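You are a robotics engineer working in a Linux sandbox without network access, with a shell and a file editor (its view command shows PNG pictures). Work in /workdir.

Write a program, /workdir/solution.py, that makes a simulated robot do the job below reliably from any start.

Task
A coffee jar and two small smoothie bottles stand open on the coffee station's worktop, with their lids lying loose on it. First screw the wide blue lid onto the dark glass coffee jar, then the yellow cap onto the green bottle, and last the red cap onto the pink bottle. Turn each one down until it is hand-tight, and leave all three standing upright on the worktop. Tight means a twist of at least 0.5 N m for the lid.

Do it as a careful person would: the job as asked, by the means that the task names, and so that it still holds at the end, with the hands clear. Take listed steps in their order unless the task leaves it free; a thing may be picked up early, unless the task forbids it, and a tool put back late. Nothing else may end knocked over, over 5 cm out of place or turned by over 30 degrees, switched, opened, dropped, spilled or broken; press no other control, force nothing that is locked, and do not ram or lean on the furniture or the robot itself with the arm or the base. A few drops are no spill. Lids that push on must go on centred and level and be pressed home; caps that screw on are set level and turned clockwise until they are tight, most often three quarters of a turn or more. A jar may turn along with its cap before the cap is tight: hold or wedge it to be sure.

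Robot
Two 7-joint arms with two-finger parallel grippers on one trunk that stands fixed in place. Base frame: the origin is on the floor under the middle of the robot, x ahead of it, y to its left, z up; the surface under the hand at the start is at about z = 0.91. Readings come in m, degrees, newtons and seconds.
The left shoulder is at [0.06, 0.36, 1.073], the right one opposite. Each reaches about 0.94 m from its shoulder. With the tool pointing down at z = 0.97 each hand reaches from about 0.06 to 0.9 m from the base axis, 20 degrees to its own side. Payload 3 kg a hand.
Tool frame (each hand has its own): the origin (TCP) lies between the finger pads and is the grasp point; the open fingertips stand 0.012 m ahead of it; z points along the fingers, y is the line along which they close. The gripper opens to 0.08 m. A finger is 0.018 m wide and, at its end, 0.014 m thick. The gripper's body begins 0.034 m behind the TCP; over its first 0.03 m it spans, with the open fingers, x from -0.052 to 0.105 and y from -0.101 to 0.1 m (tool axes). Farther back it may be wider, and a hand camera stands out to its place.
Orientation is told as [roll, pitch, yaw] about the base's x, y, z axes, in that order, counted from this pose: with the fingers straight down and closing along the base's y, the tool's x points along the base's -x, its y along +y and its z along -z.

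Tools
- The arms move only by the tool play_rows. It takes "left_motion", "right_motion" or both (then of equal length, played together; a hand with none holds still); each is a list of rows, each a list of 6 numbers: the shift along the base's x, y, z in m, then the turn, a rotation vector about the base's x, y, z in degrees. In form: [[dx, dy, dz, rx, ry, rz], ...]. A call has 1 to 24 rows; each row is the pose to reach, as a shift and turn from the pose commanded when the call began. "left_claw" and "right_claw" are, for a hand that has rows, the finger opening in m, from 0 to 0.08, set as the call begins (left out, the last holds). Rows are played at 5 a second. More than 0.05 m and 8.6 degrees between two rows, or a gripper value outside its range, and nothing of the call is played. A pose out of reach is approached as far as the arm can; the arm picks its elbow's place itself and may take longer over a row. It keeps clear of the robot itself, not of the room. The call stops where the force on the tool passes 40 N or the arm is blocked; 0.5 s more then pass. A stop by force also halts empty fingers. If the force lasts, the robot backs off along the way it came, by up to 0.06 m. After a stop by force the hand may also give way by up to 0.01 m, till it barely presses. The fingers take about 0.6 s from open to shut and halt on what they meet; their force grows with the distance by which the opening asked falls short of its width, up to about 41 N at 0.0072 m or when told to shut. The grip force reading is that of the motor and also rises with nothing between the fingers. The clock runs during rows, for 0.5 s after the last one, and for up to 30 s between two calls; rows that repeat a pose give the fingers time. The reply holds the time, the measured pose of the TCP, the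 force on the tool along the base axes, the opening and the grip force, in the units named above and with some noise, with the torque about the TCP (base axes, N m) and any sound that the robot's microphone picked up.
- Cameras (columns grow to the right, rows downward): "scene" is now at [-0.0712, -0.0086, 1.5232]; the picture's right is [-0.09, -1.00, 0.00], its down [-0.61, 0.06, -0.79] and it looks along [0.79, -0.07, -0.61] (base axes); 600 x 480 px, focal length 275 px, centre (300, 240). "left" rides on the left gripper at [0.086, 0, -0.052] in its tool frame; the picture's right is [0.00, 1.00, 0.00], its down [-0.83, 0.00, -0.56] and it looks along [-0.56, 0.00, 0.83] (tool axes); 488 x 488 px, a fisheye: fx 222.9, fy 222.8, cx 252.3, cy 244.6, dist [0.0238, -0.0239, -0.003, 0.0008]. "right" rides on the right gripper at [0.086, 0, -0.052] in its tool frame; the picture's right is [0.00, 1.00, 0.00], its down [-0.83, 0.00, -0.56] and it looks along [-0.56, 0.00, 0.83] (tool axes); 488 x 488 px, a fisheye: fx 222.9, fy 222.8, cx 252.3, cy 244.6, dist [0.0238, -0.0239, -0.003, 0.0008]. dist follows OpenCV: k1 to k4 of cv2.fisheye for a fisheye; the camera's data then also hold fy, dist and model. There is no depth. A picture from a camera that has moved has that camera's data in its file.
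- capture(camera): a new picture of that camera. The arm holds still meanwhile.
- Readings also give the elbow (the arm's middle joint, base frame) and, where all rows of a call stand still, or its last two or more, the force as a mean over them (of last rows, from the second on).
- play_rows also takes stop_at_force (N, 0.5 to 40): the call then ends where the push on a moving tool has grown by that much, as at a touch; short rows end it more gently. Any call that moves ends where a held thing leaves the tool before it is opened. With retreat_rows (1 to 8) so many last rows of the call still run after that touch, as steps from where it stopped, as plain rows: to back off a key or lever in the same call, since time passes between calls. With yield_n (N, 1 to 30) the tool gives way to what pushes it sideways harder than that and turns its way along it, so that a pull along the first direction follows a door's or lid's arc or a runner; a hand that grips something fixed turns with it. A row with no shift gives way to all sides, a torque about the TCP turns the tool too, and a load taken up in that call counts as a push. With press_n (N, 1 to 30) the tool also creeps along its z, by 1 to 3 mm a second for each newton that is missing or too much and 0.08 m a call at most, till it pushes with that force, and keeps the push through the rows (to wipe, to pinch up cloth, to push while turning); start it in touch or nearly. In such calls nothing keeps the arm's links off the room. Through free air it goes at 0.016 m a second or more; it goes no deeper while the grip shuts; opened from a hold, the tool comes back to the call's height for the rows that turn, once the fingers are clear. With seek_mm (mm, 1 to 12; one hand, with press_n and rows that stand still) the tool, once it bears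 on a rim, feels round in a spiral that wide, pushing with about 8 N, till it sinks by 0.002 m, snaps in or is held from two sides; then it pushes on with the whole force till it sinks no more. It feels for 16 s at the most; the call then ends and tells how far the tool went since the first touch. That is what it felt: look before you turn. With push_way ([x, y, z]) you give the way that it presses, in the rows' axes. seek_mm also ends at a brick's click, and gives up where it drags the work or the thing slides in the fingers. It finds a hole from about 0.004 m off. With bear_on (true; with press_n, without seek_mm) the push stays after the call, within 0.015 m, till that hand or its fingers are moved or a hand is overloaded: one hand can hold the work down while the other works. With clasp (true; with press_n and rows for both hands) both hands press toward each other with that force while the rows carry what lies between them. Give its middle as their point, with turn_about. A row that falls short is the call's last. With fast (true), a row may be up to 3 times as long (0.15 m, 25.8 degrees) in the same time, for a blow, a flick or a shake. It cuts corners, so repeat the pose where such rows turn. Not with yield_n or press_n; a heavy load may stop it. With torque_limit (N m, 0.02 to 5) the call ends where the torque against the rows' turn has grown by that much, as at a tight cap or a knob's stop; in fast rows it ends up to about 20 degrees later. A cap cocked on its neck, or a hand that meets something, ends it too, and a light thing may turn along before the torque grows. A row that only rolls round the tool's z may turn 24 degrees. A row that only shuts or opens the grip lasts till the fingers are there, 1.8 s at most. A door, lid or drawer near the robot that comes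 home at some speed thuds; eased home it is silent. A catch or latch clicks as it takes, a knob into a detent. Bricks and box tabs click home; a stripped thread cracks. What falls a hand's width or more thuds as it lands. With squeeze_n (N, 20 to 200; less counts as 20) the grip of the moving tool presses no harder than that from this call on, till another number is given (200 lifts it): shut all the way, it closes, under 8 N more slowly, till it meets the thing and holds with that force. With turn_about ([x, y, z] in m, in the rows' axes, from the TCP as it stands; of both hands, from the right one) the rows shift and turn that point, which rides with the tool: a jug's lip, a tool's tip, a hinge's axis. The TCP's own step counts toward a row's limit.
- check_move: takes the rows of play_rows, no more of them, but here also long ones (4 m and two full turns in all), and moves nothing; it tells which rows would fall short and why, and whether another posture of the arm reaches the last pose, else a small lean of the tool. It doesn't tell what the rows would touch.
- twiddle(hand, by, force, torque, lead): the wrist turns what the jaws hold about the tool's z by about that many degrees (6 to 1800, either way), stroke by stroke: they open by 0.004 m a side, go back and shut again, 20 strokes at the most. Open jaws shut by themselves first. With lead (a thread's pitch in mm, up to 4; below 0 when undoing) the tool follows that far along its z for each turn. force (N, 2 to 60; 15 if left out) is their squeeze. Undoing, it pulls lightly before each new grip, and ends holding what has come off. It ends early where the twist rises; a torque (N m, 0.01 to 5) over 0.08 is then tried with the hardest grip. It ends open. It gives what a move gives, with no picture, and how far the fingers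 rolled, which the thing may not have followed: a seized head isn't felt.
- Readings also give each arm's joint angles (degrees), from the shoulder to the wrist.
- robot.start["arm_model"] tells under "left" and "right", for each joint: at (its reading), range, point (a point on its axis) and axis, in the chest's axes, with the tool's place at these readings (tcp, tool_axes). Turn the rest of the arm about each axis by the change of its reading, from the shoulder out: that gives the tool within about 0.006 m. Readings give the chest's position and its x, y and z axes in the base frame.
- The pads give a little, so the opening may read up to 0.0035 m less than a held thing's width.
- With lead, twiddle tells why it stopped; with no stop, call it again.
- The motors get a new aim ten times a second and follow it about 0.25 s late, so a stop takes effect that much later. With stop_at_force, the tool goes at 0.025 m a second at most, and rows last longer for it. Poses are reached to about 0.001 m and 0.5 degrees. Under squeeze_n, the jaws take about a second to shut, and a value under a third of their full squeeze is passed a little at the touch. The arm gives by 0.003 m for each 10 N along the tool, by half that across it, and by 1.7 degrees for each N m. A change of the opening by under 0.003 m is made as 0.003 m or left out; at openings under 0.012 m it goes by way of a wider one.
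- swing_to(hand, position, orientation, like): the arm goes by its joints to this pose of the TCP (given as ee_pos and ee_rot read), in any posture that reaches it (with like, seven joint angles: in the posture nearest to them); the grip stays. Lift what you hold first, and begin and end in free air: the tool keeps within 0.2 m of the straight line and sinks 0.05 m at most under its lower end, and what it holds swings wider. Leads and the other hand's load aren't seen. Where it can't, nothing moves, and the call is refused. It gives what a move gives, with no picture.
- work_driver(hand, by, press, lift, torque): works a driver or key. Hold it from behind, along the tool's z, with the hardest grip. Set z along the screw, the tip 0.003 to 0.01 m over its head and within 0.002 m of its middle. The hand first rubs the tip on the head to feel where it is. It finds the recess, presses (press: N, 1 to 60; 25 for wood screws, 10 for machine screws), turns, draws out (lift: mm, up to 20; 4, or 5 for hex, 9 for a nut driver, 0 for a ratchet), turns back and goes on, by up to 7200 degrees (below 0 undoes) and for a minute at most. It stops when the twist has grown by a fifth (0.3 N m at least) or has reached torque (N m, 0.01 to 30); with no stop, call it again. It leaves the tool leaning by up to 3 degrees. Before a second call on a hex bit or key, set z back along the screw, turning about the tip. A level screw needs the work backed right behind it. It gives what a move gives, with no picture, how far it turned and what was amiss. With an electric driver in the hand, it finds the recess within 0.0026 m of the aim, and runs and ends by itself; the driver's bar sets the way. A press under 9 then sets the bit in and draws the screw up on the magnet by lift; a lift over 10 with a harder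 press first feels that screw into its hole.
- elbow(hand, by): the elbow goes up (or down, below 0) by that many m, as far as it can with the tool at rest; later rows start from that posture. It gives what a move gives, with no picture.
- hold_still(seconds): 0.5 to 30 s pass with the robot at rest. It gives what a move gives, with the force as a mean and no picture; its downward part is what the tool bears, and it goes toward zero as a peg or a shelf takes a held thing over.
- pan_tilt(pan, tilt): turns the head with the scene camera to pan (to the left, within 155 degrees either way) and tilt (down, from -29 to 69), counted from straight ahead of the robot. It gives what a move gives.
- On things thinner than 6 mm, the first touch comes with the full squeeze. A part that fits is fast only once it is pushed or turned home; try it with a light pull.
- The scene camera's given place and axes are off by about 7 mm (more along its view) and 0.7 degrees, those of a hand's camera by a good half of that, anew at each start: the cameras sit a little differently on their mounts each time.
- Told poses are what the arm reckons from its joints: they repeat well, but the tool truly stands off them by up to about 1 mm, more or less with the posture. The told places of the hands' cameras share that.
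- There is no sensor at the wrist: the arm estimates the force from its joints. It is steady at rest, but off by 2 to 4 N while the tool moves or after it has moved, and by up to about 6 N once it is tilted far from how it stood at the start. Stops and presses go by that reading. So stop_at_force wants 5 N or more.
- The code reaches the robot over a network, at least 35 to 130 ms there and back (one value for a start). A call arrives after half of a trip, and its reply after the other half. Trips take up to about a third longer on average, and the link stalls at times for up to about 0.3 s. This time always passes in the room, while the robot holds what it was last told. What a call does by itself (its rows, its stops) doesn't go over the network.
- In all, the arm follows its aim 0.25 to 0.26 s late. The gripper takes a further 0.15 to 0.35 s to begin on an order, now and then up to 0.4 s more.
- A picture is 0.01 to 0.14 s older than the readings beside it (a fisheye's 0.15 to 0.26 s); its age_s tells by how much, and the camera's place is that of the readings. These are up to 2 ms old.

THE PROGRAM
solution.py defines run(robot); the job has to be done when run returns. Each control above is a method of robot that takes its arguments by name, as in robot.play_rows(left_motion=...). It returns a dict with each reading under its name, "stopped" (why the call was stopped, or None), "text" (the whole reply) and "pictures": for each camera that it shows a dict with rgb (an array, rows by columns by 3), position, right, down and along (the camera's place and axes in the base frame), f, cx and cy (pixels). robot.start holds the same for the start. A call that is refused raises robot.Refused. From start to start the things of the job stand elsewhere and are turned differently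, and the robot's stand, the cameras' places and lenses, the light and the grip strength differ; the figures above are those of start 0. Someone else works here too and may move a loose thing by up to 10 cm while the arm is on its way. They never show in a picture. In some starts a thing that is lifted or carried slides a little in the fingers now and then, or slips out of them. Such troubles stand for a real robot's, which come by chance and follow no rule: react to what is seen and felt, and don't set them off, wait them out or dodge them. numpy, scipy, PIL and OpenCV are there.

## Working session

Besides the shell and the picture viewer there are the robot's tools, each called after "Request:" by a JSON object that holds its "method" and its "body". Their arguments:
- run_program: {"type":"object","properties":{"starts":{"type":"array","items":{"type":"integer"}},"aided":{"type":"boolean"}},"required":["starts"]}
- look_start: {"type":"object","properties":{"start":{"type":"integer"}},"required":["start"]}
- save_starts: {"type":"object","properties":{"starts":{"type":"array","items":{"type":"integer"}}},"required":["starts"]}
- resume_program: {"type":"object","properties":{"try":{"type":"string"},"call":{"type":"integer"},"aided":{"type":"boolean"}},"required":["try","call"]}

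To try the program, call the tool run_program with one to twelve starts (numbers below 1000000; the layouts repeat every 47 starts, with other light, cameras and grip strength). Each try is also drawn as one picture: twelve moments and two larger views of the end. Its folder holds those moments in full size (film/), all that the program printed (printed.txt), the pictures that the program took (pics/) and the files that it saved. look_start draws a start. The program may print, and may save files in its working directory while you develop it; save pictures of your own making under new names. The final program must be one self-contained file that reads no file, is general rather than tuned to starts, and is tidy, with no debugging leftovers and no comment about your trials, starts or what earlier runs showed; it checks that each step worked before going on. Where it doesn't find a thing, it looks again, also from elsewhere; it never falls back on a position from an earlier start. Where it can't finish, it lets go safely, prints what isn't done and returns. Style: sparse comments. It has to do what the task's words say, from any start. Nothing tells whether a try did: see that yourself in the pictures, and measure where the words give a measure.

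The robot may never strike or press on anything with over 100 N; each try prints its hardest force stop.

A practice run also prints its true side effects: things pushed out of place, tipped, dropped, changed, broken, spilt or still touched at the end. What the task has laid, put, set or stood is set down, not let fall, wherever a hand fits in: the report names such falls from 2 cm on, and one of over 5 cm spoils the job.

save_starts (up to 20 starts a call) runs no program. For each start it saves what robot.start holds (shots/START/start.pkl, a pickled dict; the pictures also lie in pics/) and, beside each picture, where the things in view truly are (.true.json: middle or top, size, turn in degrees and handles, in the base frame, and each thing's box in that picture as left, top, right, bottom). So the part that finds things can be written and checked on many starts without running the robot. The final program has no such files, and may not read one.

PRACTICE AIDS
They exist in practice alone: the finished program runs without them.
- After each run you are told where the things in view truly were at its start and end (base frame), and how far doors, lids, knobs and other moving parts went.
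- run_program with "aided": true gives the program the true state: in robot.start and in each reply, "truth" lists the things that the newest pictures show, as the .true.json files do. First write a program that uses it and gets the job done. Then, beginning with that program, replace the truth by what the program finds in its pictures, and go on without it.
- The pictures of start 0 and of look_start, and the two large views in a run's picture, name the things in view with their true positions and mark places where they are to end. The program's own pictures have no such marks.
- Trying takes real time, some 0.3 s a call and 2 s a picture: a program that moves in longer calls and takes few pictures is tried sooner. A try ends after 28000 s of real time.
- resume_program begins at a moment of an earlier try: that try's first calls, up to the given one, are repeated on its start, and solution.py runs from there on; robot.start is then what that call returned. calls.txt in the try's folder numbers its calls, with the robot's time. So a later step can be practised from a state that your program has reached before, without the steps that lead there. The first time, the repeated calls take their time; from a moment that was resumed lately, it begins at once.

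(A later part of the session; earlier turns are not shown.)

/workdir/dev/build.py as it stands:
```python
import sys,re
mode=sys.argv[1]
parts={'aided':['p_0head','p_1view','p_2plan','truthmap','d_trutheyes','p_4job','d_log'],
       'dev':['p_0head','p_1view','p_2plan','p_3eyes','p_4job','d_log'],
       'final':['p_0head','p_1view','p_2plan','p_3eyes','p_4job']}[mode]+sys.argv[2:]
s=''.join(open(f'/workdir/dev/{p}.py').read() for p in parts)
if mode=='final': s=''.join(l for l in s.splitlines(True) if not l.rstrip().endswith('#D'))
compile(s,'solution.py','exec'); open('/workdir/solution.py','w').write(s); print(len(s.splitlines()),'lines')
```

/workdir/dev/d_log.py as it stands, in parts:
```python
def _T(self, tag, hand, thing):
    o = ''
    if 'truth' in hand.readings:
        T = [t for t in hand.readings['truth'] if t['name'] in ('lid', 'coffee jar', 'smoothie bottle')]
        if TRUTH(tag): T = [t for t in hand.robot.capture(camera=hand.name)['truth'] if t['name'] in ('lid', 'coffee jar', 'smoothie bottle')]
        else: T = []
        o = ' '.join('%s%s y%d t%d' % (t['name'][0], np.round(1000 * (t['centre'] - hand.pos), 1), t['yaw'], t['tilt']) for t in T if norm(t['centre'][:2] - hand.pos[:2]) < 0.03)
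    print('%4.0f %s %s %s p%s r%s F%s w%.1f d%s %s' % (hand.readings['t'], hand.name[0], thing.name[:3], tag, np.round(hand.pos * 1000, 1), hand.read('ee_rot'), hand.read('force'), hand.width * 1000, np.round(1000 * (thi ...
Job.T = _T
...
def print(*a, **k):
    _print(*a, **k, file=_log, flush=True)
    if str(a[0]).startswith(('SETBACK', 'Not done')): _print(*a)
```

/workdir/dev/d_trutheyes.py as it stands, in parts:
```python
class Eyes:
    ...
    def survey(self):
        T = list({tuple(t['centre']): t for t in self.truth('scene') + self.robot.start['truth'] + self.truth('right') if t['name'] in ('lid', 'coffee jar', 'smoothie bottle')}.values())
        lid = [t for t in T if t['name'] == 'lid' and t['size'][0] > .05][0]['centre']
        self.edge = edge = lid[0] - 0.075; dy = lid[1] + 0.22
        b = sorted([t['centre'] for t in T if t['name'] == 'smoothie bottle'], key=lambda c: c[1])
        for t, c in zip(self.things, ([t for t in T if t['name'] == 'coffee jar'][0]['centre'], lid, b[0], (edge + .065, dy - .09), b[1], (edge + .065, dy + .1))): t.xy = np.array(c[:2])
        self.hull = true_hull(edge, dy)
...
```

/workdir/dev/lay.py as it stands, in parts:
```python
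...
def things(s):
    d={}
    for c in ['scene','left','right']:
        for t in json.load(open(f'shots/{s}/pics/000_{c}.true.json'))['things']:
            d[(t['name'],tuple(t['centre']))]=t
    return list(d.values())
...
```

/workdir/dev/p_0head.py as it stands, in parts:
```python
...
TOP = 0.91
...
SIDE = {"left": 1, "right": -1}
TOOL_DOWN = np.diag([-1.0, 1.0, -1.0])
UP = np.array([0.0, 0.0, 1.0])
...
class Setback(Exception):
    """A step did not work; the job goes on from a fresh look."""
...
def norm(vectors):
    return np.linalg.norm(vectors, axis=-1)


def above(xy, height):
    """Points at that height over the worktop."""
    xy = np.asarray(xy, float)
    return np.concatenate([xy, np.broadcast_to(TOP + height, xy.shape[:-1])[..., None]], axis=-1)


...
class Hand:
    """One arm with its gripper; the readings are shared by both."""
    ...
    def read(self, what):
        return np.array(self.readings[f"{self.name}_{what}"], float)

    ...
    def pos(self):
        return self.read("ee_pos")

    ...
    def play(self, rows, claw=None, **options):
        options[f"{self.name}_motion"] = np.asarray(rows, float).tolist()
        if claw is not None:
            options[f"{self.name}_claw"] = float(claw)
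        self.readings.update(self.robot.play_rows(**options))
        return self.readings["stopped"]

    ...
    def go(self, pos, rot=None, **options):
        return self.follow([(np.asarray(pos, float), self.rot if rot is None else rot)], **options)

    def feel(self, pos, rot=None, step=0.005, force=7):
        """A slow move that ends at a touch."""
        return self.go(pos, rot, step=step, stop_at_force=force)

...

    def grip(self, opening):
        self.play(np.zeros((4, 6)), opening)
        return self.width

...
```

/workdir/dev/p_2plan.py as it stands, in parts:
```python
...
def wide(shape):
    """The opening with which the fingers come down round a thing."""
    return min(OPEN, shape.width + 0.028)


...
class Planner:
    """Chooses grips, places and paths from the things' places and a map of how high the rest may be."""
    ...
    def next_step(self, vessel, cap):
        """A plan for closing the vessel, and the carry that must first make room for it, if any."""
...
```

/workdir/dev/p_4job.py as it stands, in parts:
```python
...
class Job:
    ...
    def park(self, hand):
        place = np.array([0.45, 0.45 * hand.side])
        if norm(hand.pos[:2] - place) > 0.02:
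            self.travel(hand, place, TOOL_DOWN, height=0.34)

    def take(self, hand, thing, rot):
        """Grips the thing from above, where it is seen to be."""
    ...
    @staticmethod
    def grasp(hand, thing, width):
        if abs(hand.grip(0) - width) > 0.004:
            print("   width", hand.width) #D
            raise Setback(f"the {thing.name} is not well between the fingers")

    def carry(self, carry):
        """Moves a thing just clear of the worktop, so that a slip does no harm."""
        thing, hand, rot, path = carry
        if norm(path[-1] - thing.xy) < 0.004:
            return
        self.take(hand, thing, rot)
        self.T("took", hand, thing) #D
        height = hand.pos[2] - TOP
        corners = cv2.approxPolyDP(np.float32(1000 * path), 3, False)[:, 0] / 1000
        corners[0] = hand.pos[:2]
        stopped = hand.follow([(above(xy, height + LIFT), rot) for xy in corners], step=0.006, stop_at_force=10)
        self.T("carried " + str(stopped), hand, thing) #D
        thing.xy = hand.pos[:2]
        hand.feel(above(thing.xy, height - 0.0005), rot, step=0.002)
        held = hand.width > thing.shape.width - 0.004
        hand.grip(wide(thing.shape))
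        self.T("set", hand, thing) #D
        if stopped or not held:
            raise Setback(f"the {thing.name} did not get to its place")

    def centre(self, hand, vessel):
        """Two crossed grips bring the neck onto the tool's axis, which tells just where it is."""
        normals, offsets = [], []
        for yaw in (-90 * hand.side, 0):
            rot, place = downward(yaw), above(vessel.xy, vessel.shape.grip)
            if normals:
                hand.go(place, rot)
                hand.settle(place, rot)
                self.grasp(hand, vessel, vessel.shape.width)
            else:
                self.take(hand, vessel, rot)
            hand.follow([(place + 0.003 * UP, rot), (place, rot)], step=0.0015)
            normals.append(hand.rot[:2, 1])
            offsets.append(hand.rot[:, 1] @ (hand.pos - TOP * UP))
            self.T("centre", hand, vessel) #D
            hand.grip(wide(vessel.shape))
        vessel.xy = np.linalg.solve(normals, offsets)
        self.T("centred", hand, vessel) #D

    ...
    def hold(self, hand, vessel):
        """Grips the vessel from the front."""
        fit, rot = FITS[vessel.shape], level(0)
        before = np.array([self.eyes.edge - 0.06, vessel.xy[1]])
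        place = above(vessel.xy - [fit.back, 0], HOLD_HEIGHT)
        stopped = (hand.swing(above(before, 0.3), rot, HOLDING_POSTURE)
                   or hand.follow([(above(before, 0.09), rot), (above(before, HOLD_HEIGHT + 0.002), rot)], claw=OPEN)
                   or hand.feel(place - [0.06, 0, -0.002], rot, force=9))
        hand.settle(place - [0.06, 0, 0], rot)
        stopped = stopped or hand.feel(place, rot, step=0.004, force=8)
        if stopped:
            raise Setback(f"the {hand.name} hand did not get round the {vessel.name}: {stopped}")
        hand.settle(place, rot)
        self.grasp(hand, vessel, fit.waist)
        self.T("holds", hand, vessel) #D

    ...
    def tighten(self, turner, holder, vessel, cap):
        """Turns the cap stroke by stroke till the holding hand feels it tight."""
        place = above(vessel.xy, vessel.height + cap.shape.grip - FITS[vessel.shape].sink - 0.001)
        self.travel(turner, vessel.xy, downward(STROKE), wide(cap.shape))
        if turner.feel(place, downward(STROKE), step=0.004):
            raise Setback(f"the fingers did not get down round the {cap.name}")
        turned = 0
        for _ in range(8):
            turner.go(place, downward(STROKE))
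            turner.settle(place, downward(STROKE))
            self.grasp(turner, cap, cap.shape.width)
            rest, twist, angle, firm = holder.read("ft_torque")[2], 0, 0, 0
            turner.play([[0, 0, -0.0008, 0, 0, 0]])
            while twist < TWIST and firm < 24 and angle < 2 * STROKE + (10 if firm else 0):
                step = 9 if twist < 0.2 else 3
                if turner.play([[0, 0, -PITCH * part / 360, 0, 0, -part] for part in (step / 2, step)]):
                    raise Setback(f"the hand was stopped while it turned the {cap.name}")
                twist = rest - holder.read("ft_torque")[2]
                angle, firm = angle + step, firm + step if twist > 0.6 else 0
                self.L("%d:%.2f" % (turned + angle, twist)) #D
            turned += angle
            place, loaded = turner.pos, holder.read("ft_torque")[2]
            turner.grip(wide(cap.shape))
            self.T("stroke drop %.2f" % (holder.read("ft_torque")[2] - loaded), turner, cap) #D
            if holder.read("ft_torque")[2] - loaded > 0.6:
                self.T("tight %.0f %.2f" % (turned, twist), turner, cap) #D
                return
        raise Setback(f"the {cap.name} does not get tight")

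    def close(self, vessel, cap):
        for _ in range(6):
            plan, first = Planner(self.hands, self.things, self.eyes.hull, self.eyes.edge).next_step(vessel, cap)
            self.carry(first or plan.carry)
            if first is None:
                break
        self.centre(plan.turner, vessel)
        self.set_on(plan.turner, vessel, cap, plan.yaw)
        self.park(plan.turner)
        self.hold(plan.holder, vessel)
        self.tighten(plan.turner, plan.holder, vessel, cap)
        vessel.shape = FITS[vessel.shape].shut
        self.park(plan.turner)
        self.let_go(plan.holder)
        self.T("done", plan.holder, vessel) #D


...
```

Request:
{"method": "resume_program", "body": {"try": "runs/015_start3", "call": 63, "aided": true}}

```text
start 3: the program ran to its end; ended at 82 s after 9 calls; force stops 0; side effects: none; picture: runs/016_start3/film.png
truly, at the start (base frame, m): coffee jar middle [0.735, -0.15, 0.991], turned 80.0 degrees; smoothie bottle middle [0.662, -0.002, 0.984], turned -34.0 degrees; smoothie bottle middle [0.721, 0.133, 0.984], turned 80.0 degrees; pod coffee brewer lid middle [0.866, 0.245, 1.156], turned to -0.0 degrees (shut 0.0, open 100.0); lid middle [0.59, -0.22, 0.923], turned 90.0 degrees; slice of bread middle [0.626, 0.31, 0.923]; lid middle [0.58, 0.1, 0.917], turned 90.0 degrees; side plate middle [0.625, 0.31, 0.92], turned 90.0 degrees; kettle lid middle [0.937, -0.115, 1.125], turned to -0.0 degrees (shut 0.0, open 82.0); coffee pod middle [0.64, 0.43, 0.928], turned -90.0 degrees; kettle switch middle [0.839, -0.167, 0.948], turned to 0.0 degrees (shut 0.0, open 14.0); sugar bowl lid middle [0.785, 0.025, 0.986], turned 90.0 degrees; lid middle [0.58, -0.09, 0.917], turned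 90.0 degrees; pod coffee brewer brew button middle [0.966, 0.205, 1.147], slid to -0.0 (shut 0.0, open 0.003); pod coffee brewer power button middle [0.966, 0.285, 1.147], slid to -0.0 (shut 0.0, open 0.003); coffee pod middle [0.62, 0.49, 0.928], turned -90.0 degrees
truly, at the end (base frame, m): coffee jar middle [0.735, -0.15, 0.991], turned 80.0 degrees; smoothie bottle middle [0.662, -0.002, 0.984], turned -34.0 degrees; smoothie bottle middle [0.721, 0.133, 0.984], turned 80.0 degrees; lid middle [0.589, -0.212, 0.972], turned 90.0 degrees; lid middle [0.58, -0.09, 0.917], turned 90.0 degrees; kettle switch middle [0.839, -0.167, 0.948], turned to 0.0 degrees (shut 0.0, open 14.0); sugar bowl lid middle [0.785, 0.025, 0.986], turned 90.0 degrees; sugar bowl middle [0.785, 0.025, 0.942], turned 90.0 degrees; lid middle [0.58, 0.1, 0.917], turned 90.0 degrees; kettle middle [0.936, -0.143, 1.024], turned -90.0 degrees; mug middle [0.8, -0.432, 0.787], turned 90.0 degrees; coffee pod middle [0.62, 0.49, 0.928], turned -90.0 degrees; kettle base middle [0.936, -0.112, 0.921], turned -90.0 degrees; coffee pod middle [0.64, 0.43, 0.928], turned -90.0 degrees; kettle lid middle [0.937, -0.115, 1.125], turned to -0.0 degrees (shut 0.0, open 82.0); slice of bread middle [0.626, 0.31, 0.923]
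truly, parts that move: pod coffee brewer lid turns from 0 (shut) to 100 (open) degrees: -0 at the start, -0 to -0 on the way, -0 at the end; kettle lid turns from 0 (shut) to 82 (open) degrees: -0 at the start, -0 to -0 on the way, -0 at the end; kettle switch turns from 0 (shut) to 14 (open) degrees: 0 at the start, 0 to 0 on the way, 0 at the end; pod coffee brewer brew button slides from 0 (shut) to 3 (open) mm: -0 at the start, -0 to -0 on the way, -0 at the end; pod coffee brewer power button slides from 0 (shut) to 3 (open) mm: -0 at the start, -0 to -0 on the way, -0 at the end
['stopped', 'text', 't', 'left_ee_pos', 'left_ee_rot', 'left_force', 'left_mean force', 'left_ft_torque', 'left_gripper_width', 'left_grasp_force', 'left_joint angles', 'left_elbow', 'right_ee_pos', 'right_ee_rot', 'right_force', 'right_mean force', 'right_ft_torque', 'right_gripper_width', 'right_grasp_force', 'right_joint angles', 'right_elbow', "right joints allow a turn about the tool's z of", 'chest position', 'chest axes', 'head pan, tilt', 'truth', 'pictures', 'arm_model']
open 78.8 [0.5892 -0.2193 0.9282] 0.08 [0.2 0.1 0.8] [([0.59, -0.212, 0.925], 3)]
: 0.1
right_joint angles: [7.8, 11.4, 7.1, 126.9, -2.2, 42.0, 16.5]
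right_elbow: [0.2, -0.3299, 1.3669]
right joints allow a turn about the tool's z of: [100.0, -230.0]
chest position: [-0.0, 0.0002, 1.0729]
chest axes: [[1.0, 0.0, 0.0], [0.0, 1.0, 0.0], [0.0, 0.0, 1.0]]
head pan, tilt: [-6.8, 36.5]
0 79.7 [0.5894 -0.2196 0.9399] 0.08 [0.9 -0.4 0.5] [([0.59, -0.212, 0.937], 3)]
1 80.5 [0.5893 -0.2194 0.9513] 0.08 [0.6 0.7 -1.3] [([0.59, -0.212, 0.948], 3)]
2 81.3 [0.5892 -0.2195 0.9635] 0.08 [1.1 1.3 -0.7] [([0.589, -0.212, 0.96], 3)]
3 82.2 [0.5889 -0.2195 0.9753] 0.08 [1.1 0 -2.6] [([0.589, -0.212, 0.972], 3)]
```

```bash
cd /workdir
sed -n 8,22p runs/015_start25/calls.txt | tr '\n' ';'; ls runs/015_start25/pics | tr '\n' ' ' | cut -c1-400; cat > dev/x2.py <<'E'

def run(robot):
    job = Job(robot)
    for hand in job.hands: job.park(hand)
    job.eyes.survey()
    L, R = job.hands
    green, cap = job.things[2], job.things[1]
    for hand, thing, lift, way in ((L, green, 0.005, [0.03, 0, 0]),) * 3:
      try:
        job.take(hand, thing, TOOL_DOWN); p = hand.pos
        job.T('took', hand, thing)
        for k in range(9):
            s = hand.go(p + UP * lift + np.array(way) * (k % 2), TOOL_DOWN, step=0.006)
            job.T('carried %s' % s, hand, thing)
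            if s: break
        hand.feel(p, step=0.003); job.T('carried down', hand, thing); hand.grip(wide(thing.shape))
      except Setback as e: print('SETBACK', e)
E
python dev/build.py aided x2
```

```text
8 16.4 s play_rows;9 17.2 s play_rows;10 18.0 s play_rows;11 18.9 s play_rows;12 19.7 s play_rows;13 21.5 s play_rows;14 21.6 s capture;15 23.4 s play_rows;16 23.5 s capture;17 25.6 s play_rows;18 25.7 s capture;19 29.3 s play_rows;20 29.4 s capture;21 31.4 s play_rows;22 34.4 s play_rows;000_left.json 000_left.png 000_right.json 000_right.png 000_scene.json 000_scene.png 004_scene.json 004_scene.png 005_right.json 005_right.png 008_left.json 008_left.png 017_left.json 017_left.png 020_left.json 020_left.png 022_left.json 022_left.png 025_left.json 025_left.png 032_right.json 032_right.png 036_right.json 036_right.png 045_right.json 045_right.png 048_right.json 048_right.png 050_ri
844 lines
```

Request:
{"method": "run_program", "body": {"starts": [25], "aided": true}}

```text
start 25: the program ran to its end; ended at 95 s after 89 calls; force stops 0; side effects: none; picture: runs/017_start25/film.png
truly, at the start (base frame, m): coffee jar middle [0.803, -0.128, 0.991], turned 57.0 degrees; smoothie bottle middle [0.62, 0.05, 0.984], turned 28.0 degrees; smoothie bottle middle [0.725, 0.199, 0.984], turned 65.0 degrees; lid middle [0.64, -0.17, 0.923], turned 90.0 degrees; lid middle [0.63, 0.15, 0.917], turned 90.0 degrees; pod coffee brewer lid middle [0.915, 0.295, 1.156], turned to -0.0 degrees (shut 0.0, open 100.0); lid middle [0.63, -0.04, 0.917], turned 90.0 degrees; slice of bread middle [0.675, 0.361, 0.923]; side plate middle [0.675, 0.36, 0.92], turned 90.0 degrees; sugar bowl lid middle [0.835, 0.075, 0.986], turned 90.0 degrees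; sugar bowl middle [0.835, 0.075, 0.942], turned 90.0 degrees; coffee pod middle [0.69, 0.48, 0.928], turned -90.0 degrees; kettle switch middle [0.889, -0.117, 0.948], turned to 0.0 degrees (shut 0.0, open 14.0); pod coffee brewer brew button middle [1.016, 0.255, 1.147], slid to -0.0 (shut 0.0, open 0.003); kettle lid middle [0.987, -0.065, 1.125], turned to -0.0 degrees (shut 0.0, open 82.0); coffee pod middle [0.67, 0.54, 0.928], turned -90.0 degrees
truly, at the end (base frame, m): coffee jar middle [0.803, -0.128, 0.991], turned 57.0 degrees; smoothie bottle middle [0.62, 0.05, 0.984], turned 28.0 degrees; smoothie bottle middle [0.725, 0.199, 0.984], turned 65.0 degrees; lid middle [0.63, -0.04, 0.917], turned 90.0 degrees; lid middle [0.63, 0.15, 0.917], turned 90.0 degrees; sugar bowl lid middle [0.835, 0.075, 0.986], turned 90.0 degrees; sugar bowl middle [0.835, 0.075, 0.942], turned 90.0 degrees; lid middle [0.64, -0.17, 0.923], turned 90.0 degrees; slice of bread middle [0.675, 0.361, 0.923]; side plate middle [0.675, 0.36, 0.92], turned 90.0 degrees; kettle lid middle [0.987, -0.065, 1.125], turned to -0.0 degrees (shut 0.0, open 82.0); pod coffee brewer lid middle [0.915, 0.295, 1.156], turned to -0.0 degrees (shut 0.0, open 100.0); kettle middle [0.986, -0.093, 1.024], turned -90.0 degrees; top coffee station drawer middle [0.812, 0.28, 0.787], slid to 0.0 (shut 0.0, open 0.475); kettle base middle [0.986, -0.062, 0.921], turned -90.0 degrees; brewer water tank middle [1.039, 0.168, 1.007], turned 90.0 degrees
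truly, parts that move: pod coffee brewer lid turns from 0 (shut) to 100 (open) degrees: -0 at the start, -0 to -0 on the way, -0 at the end; kettle switch turns from 0 (shut) to 14 (open) degrees: 0 at the start, 0 to 0 on the way, 0 at the end; pod coffee brewer brew button slides from 0 (shut) to 3 (open) mm: -0 at the start, -0 to -0 on the way, -0 at the end; kettle lid turns from 0 (shut) to 82 (open) degrees: -0 at the start, -0 to -0 on the way, -0 at the end; top coffee station drawer slides from 0 (shut) to 475 (open) mm: 0 at the start, 0 to 0 on the way, 0 at the end
```

```bash
cd /workdir; for s in 25; do sed -E 's/ r\[[^]]*\]//; s/ d\[[^]]*\]//' runs/017_start$s/log.txt | cut -c1-200; done
```

```text
  22 l gre took p[619.7 49.4 1056.1] F[-0.7 -0.4 -1.1] w34.7 s[0.3 0.6 -72.1] y28 t0
  22 l gre carried None p[619.8 49.4 1060.5] F[-0.4 -0.4 -5.1] w34.7 s[0.2 0.6 -72.5] y28 t0
  24 l gre carried None p[650.1 49.7 1062.4] F[-0.7 -0.4 -3.7] w34.7 s[-0.1 0.3 -72.4] y28 t0
  26 l gre carried None p[619.5 49.9 1061.1] F[0 -0.7 -5.4] w34.7 s[-0.5 0.1 -72.1] y28 t0
  28 l gre carried None p[650.3 48.9 1060.8] F[-2.4 -1.1 -3.3] w34.7 s[-0.3 0.1 -72.8] y28 t0
  30 l gre carried None p[618.7 49.5 1060.8] F[-1.1 -1.3 -3] w34.7 s[0.3 0.5 -71.8] y28 t0
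  32 l gre carried None p[650.6 50.1 1061.4] F[-2.8 0.2 -3.3] w34.7 s[0.4 0.9 -72.4] y28 t0
  34 l gre carried None p[619.9 48.5 1061.3] F[1.7 0.9 -3.6] w34.7 s[0.1 0.5 -72.3] y28 t0
  36 l gre carried None p[649.5 49.3 1060.9] F[-2.2 0.7 -4.1] w34.7 s[0.5 0.7 -71.9] y28 t0
  37 l gre carried None p[618.8 49.7 1061.1] F[-0.1 -0.5 -3.3] w34.7 s[0.2 0.3 -72.1] y28 t0
  38 l gre carried down p[620.4 49.5 1056.3] F[-1.1 0 -1.9] w34.7 s[0.6 0.5 -72.3] y28 t0
  49 l gre took p[620.6 51.1 1056.2] F[1 -0.4 -1.1] w34.7 s[-0.6 -0.1 -72.2] y28 t0
  50 l gre carried None p[620.1 51 1060.4] F[0.5 -0.5 -4.9] w34.7 s[-0.1 0 -72.4] y28 t0
  52 l gre carried None p[651 50.5 1061.7] F[-1.1 -2 -4] w34.7 s[0 0.5 -72.7] y28 t0
  54 l gre carried None p[620.8 50.9 1061.6] F[-0.9 -0.6 -4.5] w34.7 s[-0.8 0.1 -71.6] y28 t0
  56 l gre carried None p[650.9 51.7 1060.2] F[-0.4 -0.5 -5] w34.7 s[0.1 -0.7 -72.2] y28 t1
  58 l gre carried None p[619.9 51.5 1061.9] F[-0.2 -1.6 -4] w34.7 s[0.1 -0.5 -71.9] y28 t0
  60 l gre carried None p[651.2 50.8 1061.4] F[0.5 -1.1 -5] w34.7 s[-0.2 0.2 -72.4] y28 t0
  61 l gre carried None p[620.4 50.8 1061] F[0.1 0.5 -5.1] w34.7 s[-0.4 0.2 -72] y28 t0
  63 l gre carried None p[650.2 51.6 1060.8] F[-2.4 -1.7 -4.7] w34.7 s[-0.2 -0.6 -71.8] y28 t1
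  65 l gre carried None p[621.4 51.1 1061.6] F[0.1 -0.9 -4.9] w34.7 s[-0.4 -0.1 -72.6] y28 t0
  66 l gre carried down p[620.2 50.9 1056.4] F[-0.7 -2 -4.1] w34.7 s[-0.2 0.1 -72.4] y28 t0
  77 l gre took p[619.6 51.3 1056.5] F[-1.3 -0.7 0.6] w34.7 s[0.4 -0.3 -72.5] y28 t0
  78 l gre carried None p[619.7 51.4 1059.4] F[-0.2 0.2 -4.8] w34.7 s[0.3 -0.4 -72.4] y28 t1
  79 l gre carried None p[649.4 51.6 1063] F[-1.5 -0.9 -3.6] w34.7 s[0.6 -0.6 -72] y28 t0
  81 l gre carried None p[619.8 51.1 1062] F[0 -2.4 -3.8] w34.7 s[0.2 -0.1 -73] y28 t0
  83 l gre carried None p[649.8 51.4 1060.4] F[-1.7 -2.3 -4.3] w34.7 s[0.2 -0.4 -72.4] y28 t0
  85 l gre carried None p[619.3 51.2 1061.9] F[-0.3 -0.3 -5.2] w34.7 s[0.7 -0.2 -71.9] y28 t0
  86 l gre carried None p[649.5 51.5 1061.4] F[-0.4 -0.2 -3.4] w34.7 s[0.5 -0.5 -72.4] y28 t1
  88 l gre carried None p[620.1 51.3 1061.8] F[0.3 -0.6 -4.1] w34.7 s[-0.1 -0.3 -72.8] y28 t1
  90 l gre carried None p[648.9 51.4 1061.6] F[-2.5 -0.4 -4] w34.7 s[1.1 -0.4 -72.6] y28 t0
  92 l gre carried None p[619.8 51.4 1061.1] F[-0.6 -0.2 -3.3] w34.7 s[0.2 -0.4 -72.1] y28 t0
  93 l gre carried down p[619.4 51.3 1056.7] F[-1.7 -0.1 -3.6] w34.7 s[0.6 -0.3 -72.7] y28 t0
```

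```bash
cd /workdir; tail -12 runs/014_start3/calls.txt | tr '\n' ';'; cat > dev/x1.py <<'E'

def run(robot):
    rd = dict(robot.start); L, R = [Hand(robot, rd, n) for n in SIDE]
    np.set_printoptions(suppress=True, linewidth=200, formatter={'float': lambda v: '%g' % round(v, 4)})
    def show(tag):
        o = [(np.round(1000 * (t['centre'] - L.pos), 1), t['tilt']) for t in robot.capture(camera='left')['truth'] if t['name'] == 'smoothie bottle' and norm(t['centre'][:2] - L.pos[:2]) < 0.05]
        print(tag, rd.get('t'), L.pos * 1000, L.width, L.read('force'), L.read('ft_torque'), o)
    show('took'); p = L.pos
    L.go(p + UP * 0.006); show('up')
    for k in range(1, 9):
        L.feel(p + [-0.016 * k, 0, 0.006], step=0.006, force=10); show(k)
E
cat dev/p_0head.py dev/x1.py > solution.py
```

```text
189 298.1 s play_rows;190 298.9 s play_rows;191 299.7 s play_rows;192 301.5 s play_rows;193 301.6 s capture;194 304.8 s play_rows;195 308.2 s play_rows;196 308.2 s capture;197 309.7 s play_rows;198 311.5 s play_rows;199 316.1 s play_rows;200 316.1 s capture;
```

Request:
{"method": "resume_program", "body": {"try": "runs/014_start3", "call": 193, "aided": true}}

```text
start 3: the program ran to its end; ended at 314 s after 19 calls; force stops 0; side effects: smoothie bottle was pushed out of place; smoothie bottle is still touched; picture: runs/018_start3/film.png
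truly, at the start (base frame, m): coffee jar middle [0.735, -0.15, 0.991], turned 80.0 degrees; smoothie bottle middle [0.662, -0.002, 0.984], turned -34.0 degrees; smoothie bottle middle [0.721, 0.133, 0.984], turned 80.0 degrees; pod coffee brewer lid middle [0.866, 0.245, 1.156], turned to -0.0 degrees (shut 0.0, open 100.0); lid middle [0.59, -0.22, 0.923], turned 90.0 degrees; slice of bread middle [0.626, 0.31, 0.923]; lid middle [0.58, 0.1, 0.917], turned 90.0 degrees; side plate middle [0.625, 0.31, 0.92], turned 90.0 degrees; kettle lid middle [0.937, -0.115, 1.125], turned to -0.0 degrees (shut 0.0, open 82.0); coffee pod middle [0.64, 0.43, 0.928], turned -90.0 degrees; kettle switch middle [0.839, -0.167, 0.948], turned to 0.0 degrees (shut 0.0, open 14.0); sugar bowl lid middle [0.785, 0.025, 0.986], turned 90.0 degrees; lid middle [0.58, -0.09, 0.917], turned 90.0 degrees; pod coffee brewer brew button middle [0.966, 0.205, 1.147], slid to -0.0 (shut 0.0, open 0.003); pod coffee brewer power button middle [0.966, 0.285, 1.147], slid to -0.0 (shut 0.0, open 0.003); coffee pod middle [0.62, 0.49, 0.928], turned -90.0 degrees
truly, at the end (base frame, m): coffee jar middle [0.682, -0.083, 0.991], turned 77.0 degrees; smoothie bottle middle [0.598, 0.028, 0.987], turned -38.0 degrees; smoothie bottle middle [0.721, 0.133, 0.984], turned 80.0 degrees; lid middle [0.682, -0.083, 1.063], turned 177.0 degrees; lid middle [0.58, 0.1, 0.917], turned 90.0 degrees; lid middle [0.58, -0.09, 0.917], turned 90.0 degrees; sugar bowl lid middle [0.785, 0.025, 0.986], turned 90.0 degrees; sugar bowl middle [0.785, 0.025, 0.942], turned 90.0 degrees; slice of bread middle [0.626, 0.31, 0.923]; side plate middle [0.625, 0.31, 0.92], turned 90.0 degrees; kettle switch middle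 [0.839, -0.167, 0.948], turned to 0.0 degrees (shut 0.0, open 14.0); pod coffee brewer lid middle [0.866, 0.245, 1.156], turned to -0.0 degrees (shut 0.0, open 100.0); top coffee station drawer middle [0.763, 0.229, 0.787], slid to 0.0 (shut 0.0, open 0.475); kettle lid middle [0.937, -0.115, 1.125], turned to -0.0 degrees (shut 0.0, open 82.0); kettle middle [0.936, -0.143, 1.024], turned -90.0 degrees; kettle base middle [0.936, -0.112, 0.921], turned -90.0 degrees
truly, parts that move: pod coffee brewer lid turns from 0 (shut) to 100 (open) degrees: -0 at the start, -0 to -0 on the way, -0 at the end; kettle lid turns from 0 (shut) to 82 (open) degrees: -0 at the start, -0 to -0 on the way, -0 at the end; kettle switch turns from 0 (shut) to 14 (open) degrees: 0 at the start, 0 to 0 on the way, 0 at the end; pod coffee brewer brew button slides from 0 (shut) to 3 (open) mm: -0 at the start, -0 to -0 on the way, -0 at the end; pod coffee brewer power button slides from 0 (shut) to 3 (open) mm: -0 at the start, -0 to -0 on the way, -0 at the end; top coffee station drawer slides from 0 (shut) to 475 (open) mm: 0 at the start, 0 to 0 on the way, 0 at the end; toaster browning dial turns from 0 (shut) to 250 (open) degrees: 100 at the start, 100 to 100 on the way, 100 at the end
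took 301.6 [700.8 29.2 1056.1] 0.0348 [-1.9 0.2 -0.2] [0.1 -0.2 -0.07] [(array([2.2, -0.2, -72.1]), 0)]
up 302.4 [700.7 28.9 1062.1] 0.0351 [-1.3 0.3 -0.2] [-0.07 -0.05 -0.11] [(array([2.3, -0.9, -78.1]), 0)]
1 303.7 [684.8 29.3 1063.8] 0.0347 [-0.7 0 2.7] [0.24 -0.2 -0.05] [(array([10.2, -0.3, -77.8]), 6)]
2 305.0 [668.7 29.2 1063.2] 0.0347 [0.2 0.3 4.6] [0.22 -0.03 -0.11] [(array([17.3, -1.2, -76.2]), 13)]
3 306.3 [652.5 29.7 1060.7] 0.0345 [-1.2 0.6 3.9] [0.21 0.03 -0.07] [(array([25.5, -0.7, -74.7]), 19)]
4 308.3 [637 28.5 1060.7] 0.0345 [-0.9 0.3 -0.3] [0.04 -0.04 -0.15] [(array([26, -1.5, -73.7]), 20)]
5 309.6 [620.9 29.2 1061.6] 0.0345 [0.1 0 -0.2] [0.21 0.11 -0.12] [(array([25.1, -1.2, -73.6]), 19)]
6 310.9 [604.6 28.7 1062.3] 0.0345 [-1.6 -0.5 -0.6] [0.05 -0.12 -0.16] [(array([25.4, -0.7, -74.3]), 19)]
7 312.2 [588.8 30.2 1062.7] 0.0345 [-0.4 -0.5 -0.6] [0.25 0.08 -0.07] [(array([25.2, -1.2, -74.7]), 19)]
8 313.5 [572.6 28.8 1061.5] 0.0345 [0.5 0.7 0] [-0.02 0.13 -0.05] [(array([25.4, -0.8, -74.5]), 19)]
```

```bash
cd /workdir/dev
python - <<'E'
s=open('p_4job.py').read()
a=s.index("    def carry("); b=s.index("    def centre(")
s=s[:a]+'''    def carry(self, carry):
        """Moves a thing just clear of the worktop, so that a slip does no harm; ends early if it slides."""
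        thing, hand, rot, path = carry
        self.take(hand, thing, rot)
        self.T("took", hand, thing) #D
        reached, height, rest = hand.pos[:2], hand.pos[2] - TOP, hand.read("mean force")[2]
        stopped = hand.go(above(reached, height + LIFT), rot)
        for xy in path[:1:-2][::-1]:
            stopped = stopped or hand.feel(above(xy, height + LIFT), rot, step=0.005, force=10)
            self.L("%.1f" % (hand.read("force")[2] - rest)) #D
            if stopped or thing.height > 0.1 and hand.read("force")[2] > rest - 0.5:
                self.T("carried DRAG " + str(stopped), hand, thing) #D
                hand.go(above(reached, height + LIFT), rot, step=0.004)
                break
            reached = xy
        self.T("carried " + str(stopped), hand, thing) #D
        thing.xy = reached
        hand.feel(above(reached, height - 0.0005), rot, step=0.002)
        hand.grip(wide(thing.shape))
        if stopped:
            raise Setback(f"the {thing.name} did not get to its place: {stopped}")

'''+s[b:]
s=s.replace('''        for _ in range(6):
            plan, first = Planner(self.hands, self.things, self.eyes.hull, self.eyes.edge).next_step(vessel, cap)
            self.carry(first or plan.carry)
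            if first is None:
                break
''','''        for _ in range(25):
            plan, first = Planner(self.hands, self.things, self.eyes.hull, self.eyes.edge).next_step(vessel, cap)
            if first is None and len(plan.carry.path) < 3:
                break
            self.carry(first or plan.carry)
''')
s=s.replace('''    def grasp(hand, thing, width):
        if abs(hand.grip(0) - width) > 0.004:''','''    def grasp(hand, thing, width, squeeze=22):
        if abs(hand.grip(0, squeeze_n=squeeze) - width) > 0.004:''')
s=s.replace("self.grasp(hand, vessel, fit.waist)","self.grasp(hand, vessel, fit.waist, 200)").replace("self.grasp(turner, cap, cap.shape.width)","self.grasp(turner, cap, cap.shape.width, 200)")
open('p_4job.py','w').write(s)
s=open('p_0head.py').read()
s=s.replace('''    def grip(self, opening):
        self.play(np.zeros((4, 6)), opening)''','''    def grip(self, opening, **options):
        self.play(np.zeros((5, 6)), opening, **options)''')
open('p_0head.py','w').write(s)
s=open('d_log.py').read()
s=s.replace("p%s r%s F%s w%.1f d%s %s'","p%s F%s w%.1f/%.0f %s'").replace("np.round(hand.pos * 1000, 1), hand.read('ee_rot'), hand.read('force'), hand.width * 1000, np.round(1000 * (thing.xy - hand.pos[:2]), 1), o))","np.round(hand.pos * 1000, 1), hand.read('force'), hand.width * 1000, hand.read('grasp_force'), o))")
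open('d_log.py','w').write(s)
E
python build.py aided
```

```text
829 lines
```

Request:
{"method": "run_program", "body": {"starts": [3,25], "aided": true}}

```text
start 3: the program ran to its end; ended at 84 s after 56 calls; force stops 0; side effects: none; picture: runs/019_start3/film.png
truly, at the start (base frame, m): coffee jar middle [0.735, -0.15, 0.991], turned 80.0 degrees; smoothie bottle middle [0.662, -0.002, 0.984], turned -34.0 degrees; smoothie bottle middle [0.721, 0.133, 0.984], turned 80.0 degrees; pod coffee brewer lid middle [0.866, 0.245, 1.156], turned to -0.0 degrees (shut 0.0, open 100.0); lid middle [0.59, -0.22, 0.923], turned 90.0 degrees; slice of bread middle [0.626, 0.31, 0.923]; lid middle [0.58, 0.1, 0.917], turned 90.0 degrees; side plate middle [0.625, 0.31, 0.92], turned 90.0 degrees; kettle lid middle [0.937, -0.115, 1.125], turned to -0.0 degrees (shut 0.0, open 82.0); coffee pod middle [0.64, 0.43, 0.928], turned -90.0 degrees; kettle switch middle [0.839, -0.167, 0.948], turned to 0.0 degrees (shut 0.0, open 14.0); sugar bowl lid middle [0.785, 0.025, 0.986], turned 90.0 degrees; lid middle [0.58, -0.09, 0.917], turned 90.0 degrees; pod coffee brewer brew button middle [0.966, 0.205, 1.147], slid to -0.0 (shut 0.0, open 0.003); pod coffee brewer power button middle [0.966, 0.285, 1.147], slid to -0.0 (shut 0.0, open 0.003); coffee pod middle [0.62, 0.49, 0.928], turned -90.0 degrees
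truly, at the end (base frame, m): coffee jar middle [0.691, -0.104, 0.991], turned 77.0 degrees; smoothie bottle middle [0.704, 0.028, 0.984], turned -34.0 degrees; smoothie bottle middle [0.721, 0.133, 0.984], turned 80.0 degrees; sugar bowl lid middle [0.785, 0.025, 0.986], turned 90.0 degrees; lid middle [0.58, -0.09, 0.917], turned 90.0 degrees; kettle switch middle [0.839, -0.167, 0.948], turned to 0.0 degrees (shut 0.0, open 14.0); sugar bowl middle [0.785, 0.025, 0.942], turned 90.0 degrees; lid middle [0.59, -0.22, 0.923], turned 90.0 degrees; kettle middle [0.936, -0.143, 1.024], turned -90.0 degrees; lid middle [0.58, 0.1, 0.917], turned 90.0 degrees; kettle base middle [0.936, -0.112, 0.921], turned -90.0 degrees; coffee pod middle [0.62, 0.49, 0.928], turned -90.0 degrees; coffee pod middle [0.64, 0.43, 0.928], turned -90.0 degrees; brewer water tank middle [0.989, 0.118, 1.007], turned 90.0 degrees; slice of bread middle [0.626, 0.31, 0.923]; pod coffee brewer lid middle [0.866, 0.245, 1.156], turned to -0.0 degrees (shut 0.0, open 100.0)
truly, parts that move: pod coffee brewer lid turns from 0 (shut) to 100 (open) degrees: -0 at the start, -0 to -0 on the way, -0 at the end; kettle lid turns from 0 (shut) to 82 (open) degrees: -0 at the start, -0 to -0 on the way, -0 at the end; kettle switch turns from 0 (shut) to 14 (open) degrees: 0 at the start, 0 to 0 on the way, 0 at the end; pod coffee brewer brew button slides from 0 (shut) to 3 (open) mm: -0 at the start, -0 to -0 on the way, -0 at the end; pod coffee brewer power button slides from 0 (shut) to 3 (open) mm: -0 at the start, -0 to -0 on the way, -0 at the end
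SETBACK the coffee jar did not get to its place: stopped in row 3 (right hand): the force on the tool changed by as much as was asked; the commanded pose now lies on the row's line, as far along as the tool got

start 25: the program ran to its end; ended at 98 s after 70 calls; force stops 0; side effects: none; picture: runs/019_start25/film.png
truly, at the start (base frame, m): coffee jar middle [0.803, -0.128, 0.991], turned 57.0 degrees; smoothie bottle middle [0.62, 0.05, 0.984], turned 28.0 degrees; smoothie bottle middle [0.725, 0.199, 0.984], turned 65.0 degrees; lid middle [0.64, -0.17, 0.923], turned 90.0 degrees; lid middle [0.63, 0.15, 0.917], turned 90.0 degrees; pod coffee brewer lid middle [0.915, 0.295, 1.156], turned to -0.0 degrees (shut 0.0, open 100.0); lid middle [0.63, -0.04, 0.917], turned 90.0 degrees; slice of bread middle [0.675, 0.361, 0.923]; side plate middle [0.675, 0.36, 0.92], turned 90.0 degrees; sugar bowl lid middle [0.835, 0.075, 0.986], turned 90.0 degrees; sugar bowl middle [0.835, 0.075, 0.942], turned 90.0 degrees; coffee pod middle [0.69, 0.48, 0.928], turned -90.0 degrees; kettle switch middle [0.889, -0.117, 0.948], turned to 0.0 degrees (shut 0.0, open 14.0); pod coffee brewer brew button middle [1.016, 0.255, 1.147], slid to -0.0 (shut 0.0, open 0.003); kettle lid middle [0.987, -0.065, 1.125], turned to -0.0 degrees (shut 0.0, open 82.0); coffee pod middle [0.67, 0.54, 0.928], turned -90.0 degrees
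truly, at the end (base frame, m): coffee jar middle [0.79, -0.117, 0.991], turned 57.0 degrees; smoothie bottle middle [0.747, 0.079, 0.984], turned 28.0 degrees; smoothie bottle middle [0.725, 0.199, 0.984], turned 65.0 degrees; kettle switch middle [0.889, -0.117, 0.948], turned to 0.0 degrees (shut 0.0, open 14.0); kettle lid middle [0.987, -0.065, 1.125], turned to -0.0 degrees (shut 0.0, open 82.0); kettle middle [0.986, -0.093, 1.024], turned -90.0 degrees; lid middle [0.64, -0.17, 0.923], turned 90.0 degrees; sugar bowl lid middle [0.835, 0.075, 0.986], turned 90.0 degrees; lid middle [0.63, -0.04, 0.917], turned 90.0 degrees; sugar bowl middle [0.835, 0.075, 0.942], turned 90.0 degrees; kettle base middle [0.986, -0.062, 0.921], turned -90.0 degrees; lid middle [0.63, 0.15, 0.917], turned 90.0 degrees; brewer water tank middle [1.039, 0.168, 1.007], turned 90.0 degrees; coffee pod middle [0.67, 0.54, 0.928], turned -90.0 degrees; coffee pod middle [0.69, 0.48, 0.928], turned -90.0 degrees; mug middle [0.85, -0.382, 0.787], turned 90.0 degrees
truly, parts that move: pod coffee brewer lid turns from 0 (shut) to 100 (open) degrees: -0 at the start, -0 to -0 on the way, -0 at the end; kettle switch turns from 0 (shut) to 14 (open) degrees: 0 at the start, 0 to 0 on the way, 0 at the end; pod coffee brewer brew button slides from 0 (shut) to 3 (open) mm: -0 at the start, -0 to -0 on the way, -0 at the end; kettle lid turns from 0 (shut) to 82 (open) degrees: -0 at the start, -0 to -0 on the way, -0 at the end; top coffee station drawer slides from 0 (shut) to 475 (open) mm: 0 at the start, 0 to 0 on the way, 0 at the end
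SETBACK the coffee jar did not get to its place: stopped in row 3 (right hand): the force on the tool changed by as much as was asked; the commanded pose now lies on the row's line, as far along as the tool got
```

```bash
cd /workdir; for s in 3 25; do grep -v " centre p\| holds \| done " runs/019_start$s/log.txt | sed -E 's/ F\[[^]]*\]//; s/([0-9]+:-?0\.[01][0-9] )+/../g; s/(stroke drop [0-9.-]+).*/\1/' | cut -c1-190; done
```

```text
   plan coffee jar 184 ('green bottle', array([0.704, 0.028]))
  22 l gre took p[661.9 -1.8 1056.4] w34.8/20 s[0.1 -0.2 -72.4] y-34 t0
-3.3 -3.3 -2.7 -3.6 -2.3   29 l gre carried None p[703.6 27.5 1062.6] w34.8/20 s[-0.6 -0.5 -72.6] y-34 t0
   plan coffee jar 19 None
  51 r cof took p[735.9 -150.3 1061.8] w58.7/20 c[-0.9 0.3 -69.8] y80 t0
-4.8 -5.3 -6.4 -5.8 1.6   58 r cof carried DRAG None p[695.7 -108.8 1069.4] w58.7/20 c[1.3 -2.2 -76.4] y79 t3
  60 r cof carried None p[703.1 -114.7 1068.6] w58.4/20 c[-2.1 0.7 -76.6] y78 t1
   plan coffee jar 16 None
  76 r cof took p[698.5 -114.7 1061.8] w58.4/19 c[0.5 0.7 -69.8] y78 t0
-6.3 2.2   79 r cof carried DRAG stopped in row 3 (right hand): the force on the tool changed by as much as was asked; the commanded pose now lies on the row's line, as far along as the tool
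  81 r cof carried stopped in row 3 (right hand): the force on the tool changed by as much as was asked; the commanded pose now lies on the row's line, as far along as the tool got p[696.4 -
SETBACK the coffee jar did not get to its place: stopped in row 3 (right hand): the force on the tool changed by as much as was asked; the commanded pose now lies on the row's line, as far a
   plan coffee jar 184 ('green bottle', array([0.748, 0.08]))
  26 l gre took p[619.7 50 1055.9] w34.7/23 s[0.3 0 -71.9] y28 t0
-1.5 -0.4   29 l gre carried DRAG None p[635.9 56.2 1062.8] w34.7/23 s[0.1 -0.2 -71.8] y28 t0
  30 l gre carried None p[627.4 55.4 1061.2] w34.7/23 s[-0.4 0.6 -71.2] y28 t1
   plan coffee jar 183 ('green bottle', array([0.748, 0.08]))
  48 l gre took p[629.5 57 1056] w34.7/24 s[-0.5 0 -72] y28 t0
-3.1 -3.5 -3.9 -4.5 -3.4 -5.2 -4.6 -4.2 -4.0 -4.7 -4.8 -5.2 -3.5 -3.8 -5.5   64 l gre carried None p[747.9 79.9 1061.5] w34.7/23 s[-0.9 0.1 -71.5] y28 t0
   plan coffee jar 22 None
  89 r cof took p[802.2 -127.9 1061.6] w59.7/22 c[0.8 -0.1 -69.6] y57 t0
-7.6 0.4   93 r cof carried DRAG stopped in row 3 (right hand): the force on the tool changed by as much as was asked; the commanded pose now lies on the row's line, as far along as the tool
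  94 r cof carried stopped in row 3 (right hand): the force on the tool changed by as much as was asked; the commanded pose now lies on the row's line, as far along as the tool got p[792 -11
SETBACK the coffee jar did not get to its place: stopped in row 3 (right hand): the force on the tool changed by as much as was asked; the commanded pose now lies on the row's line, as far a
```

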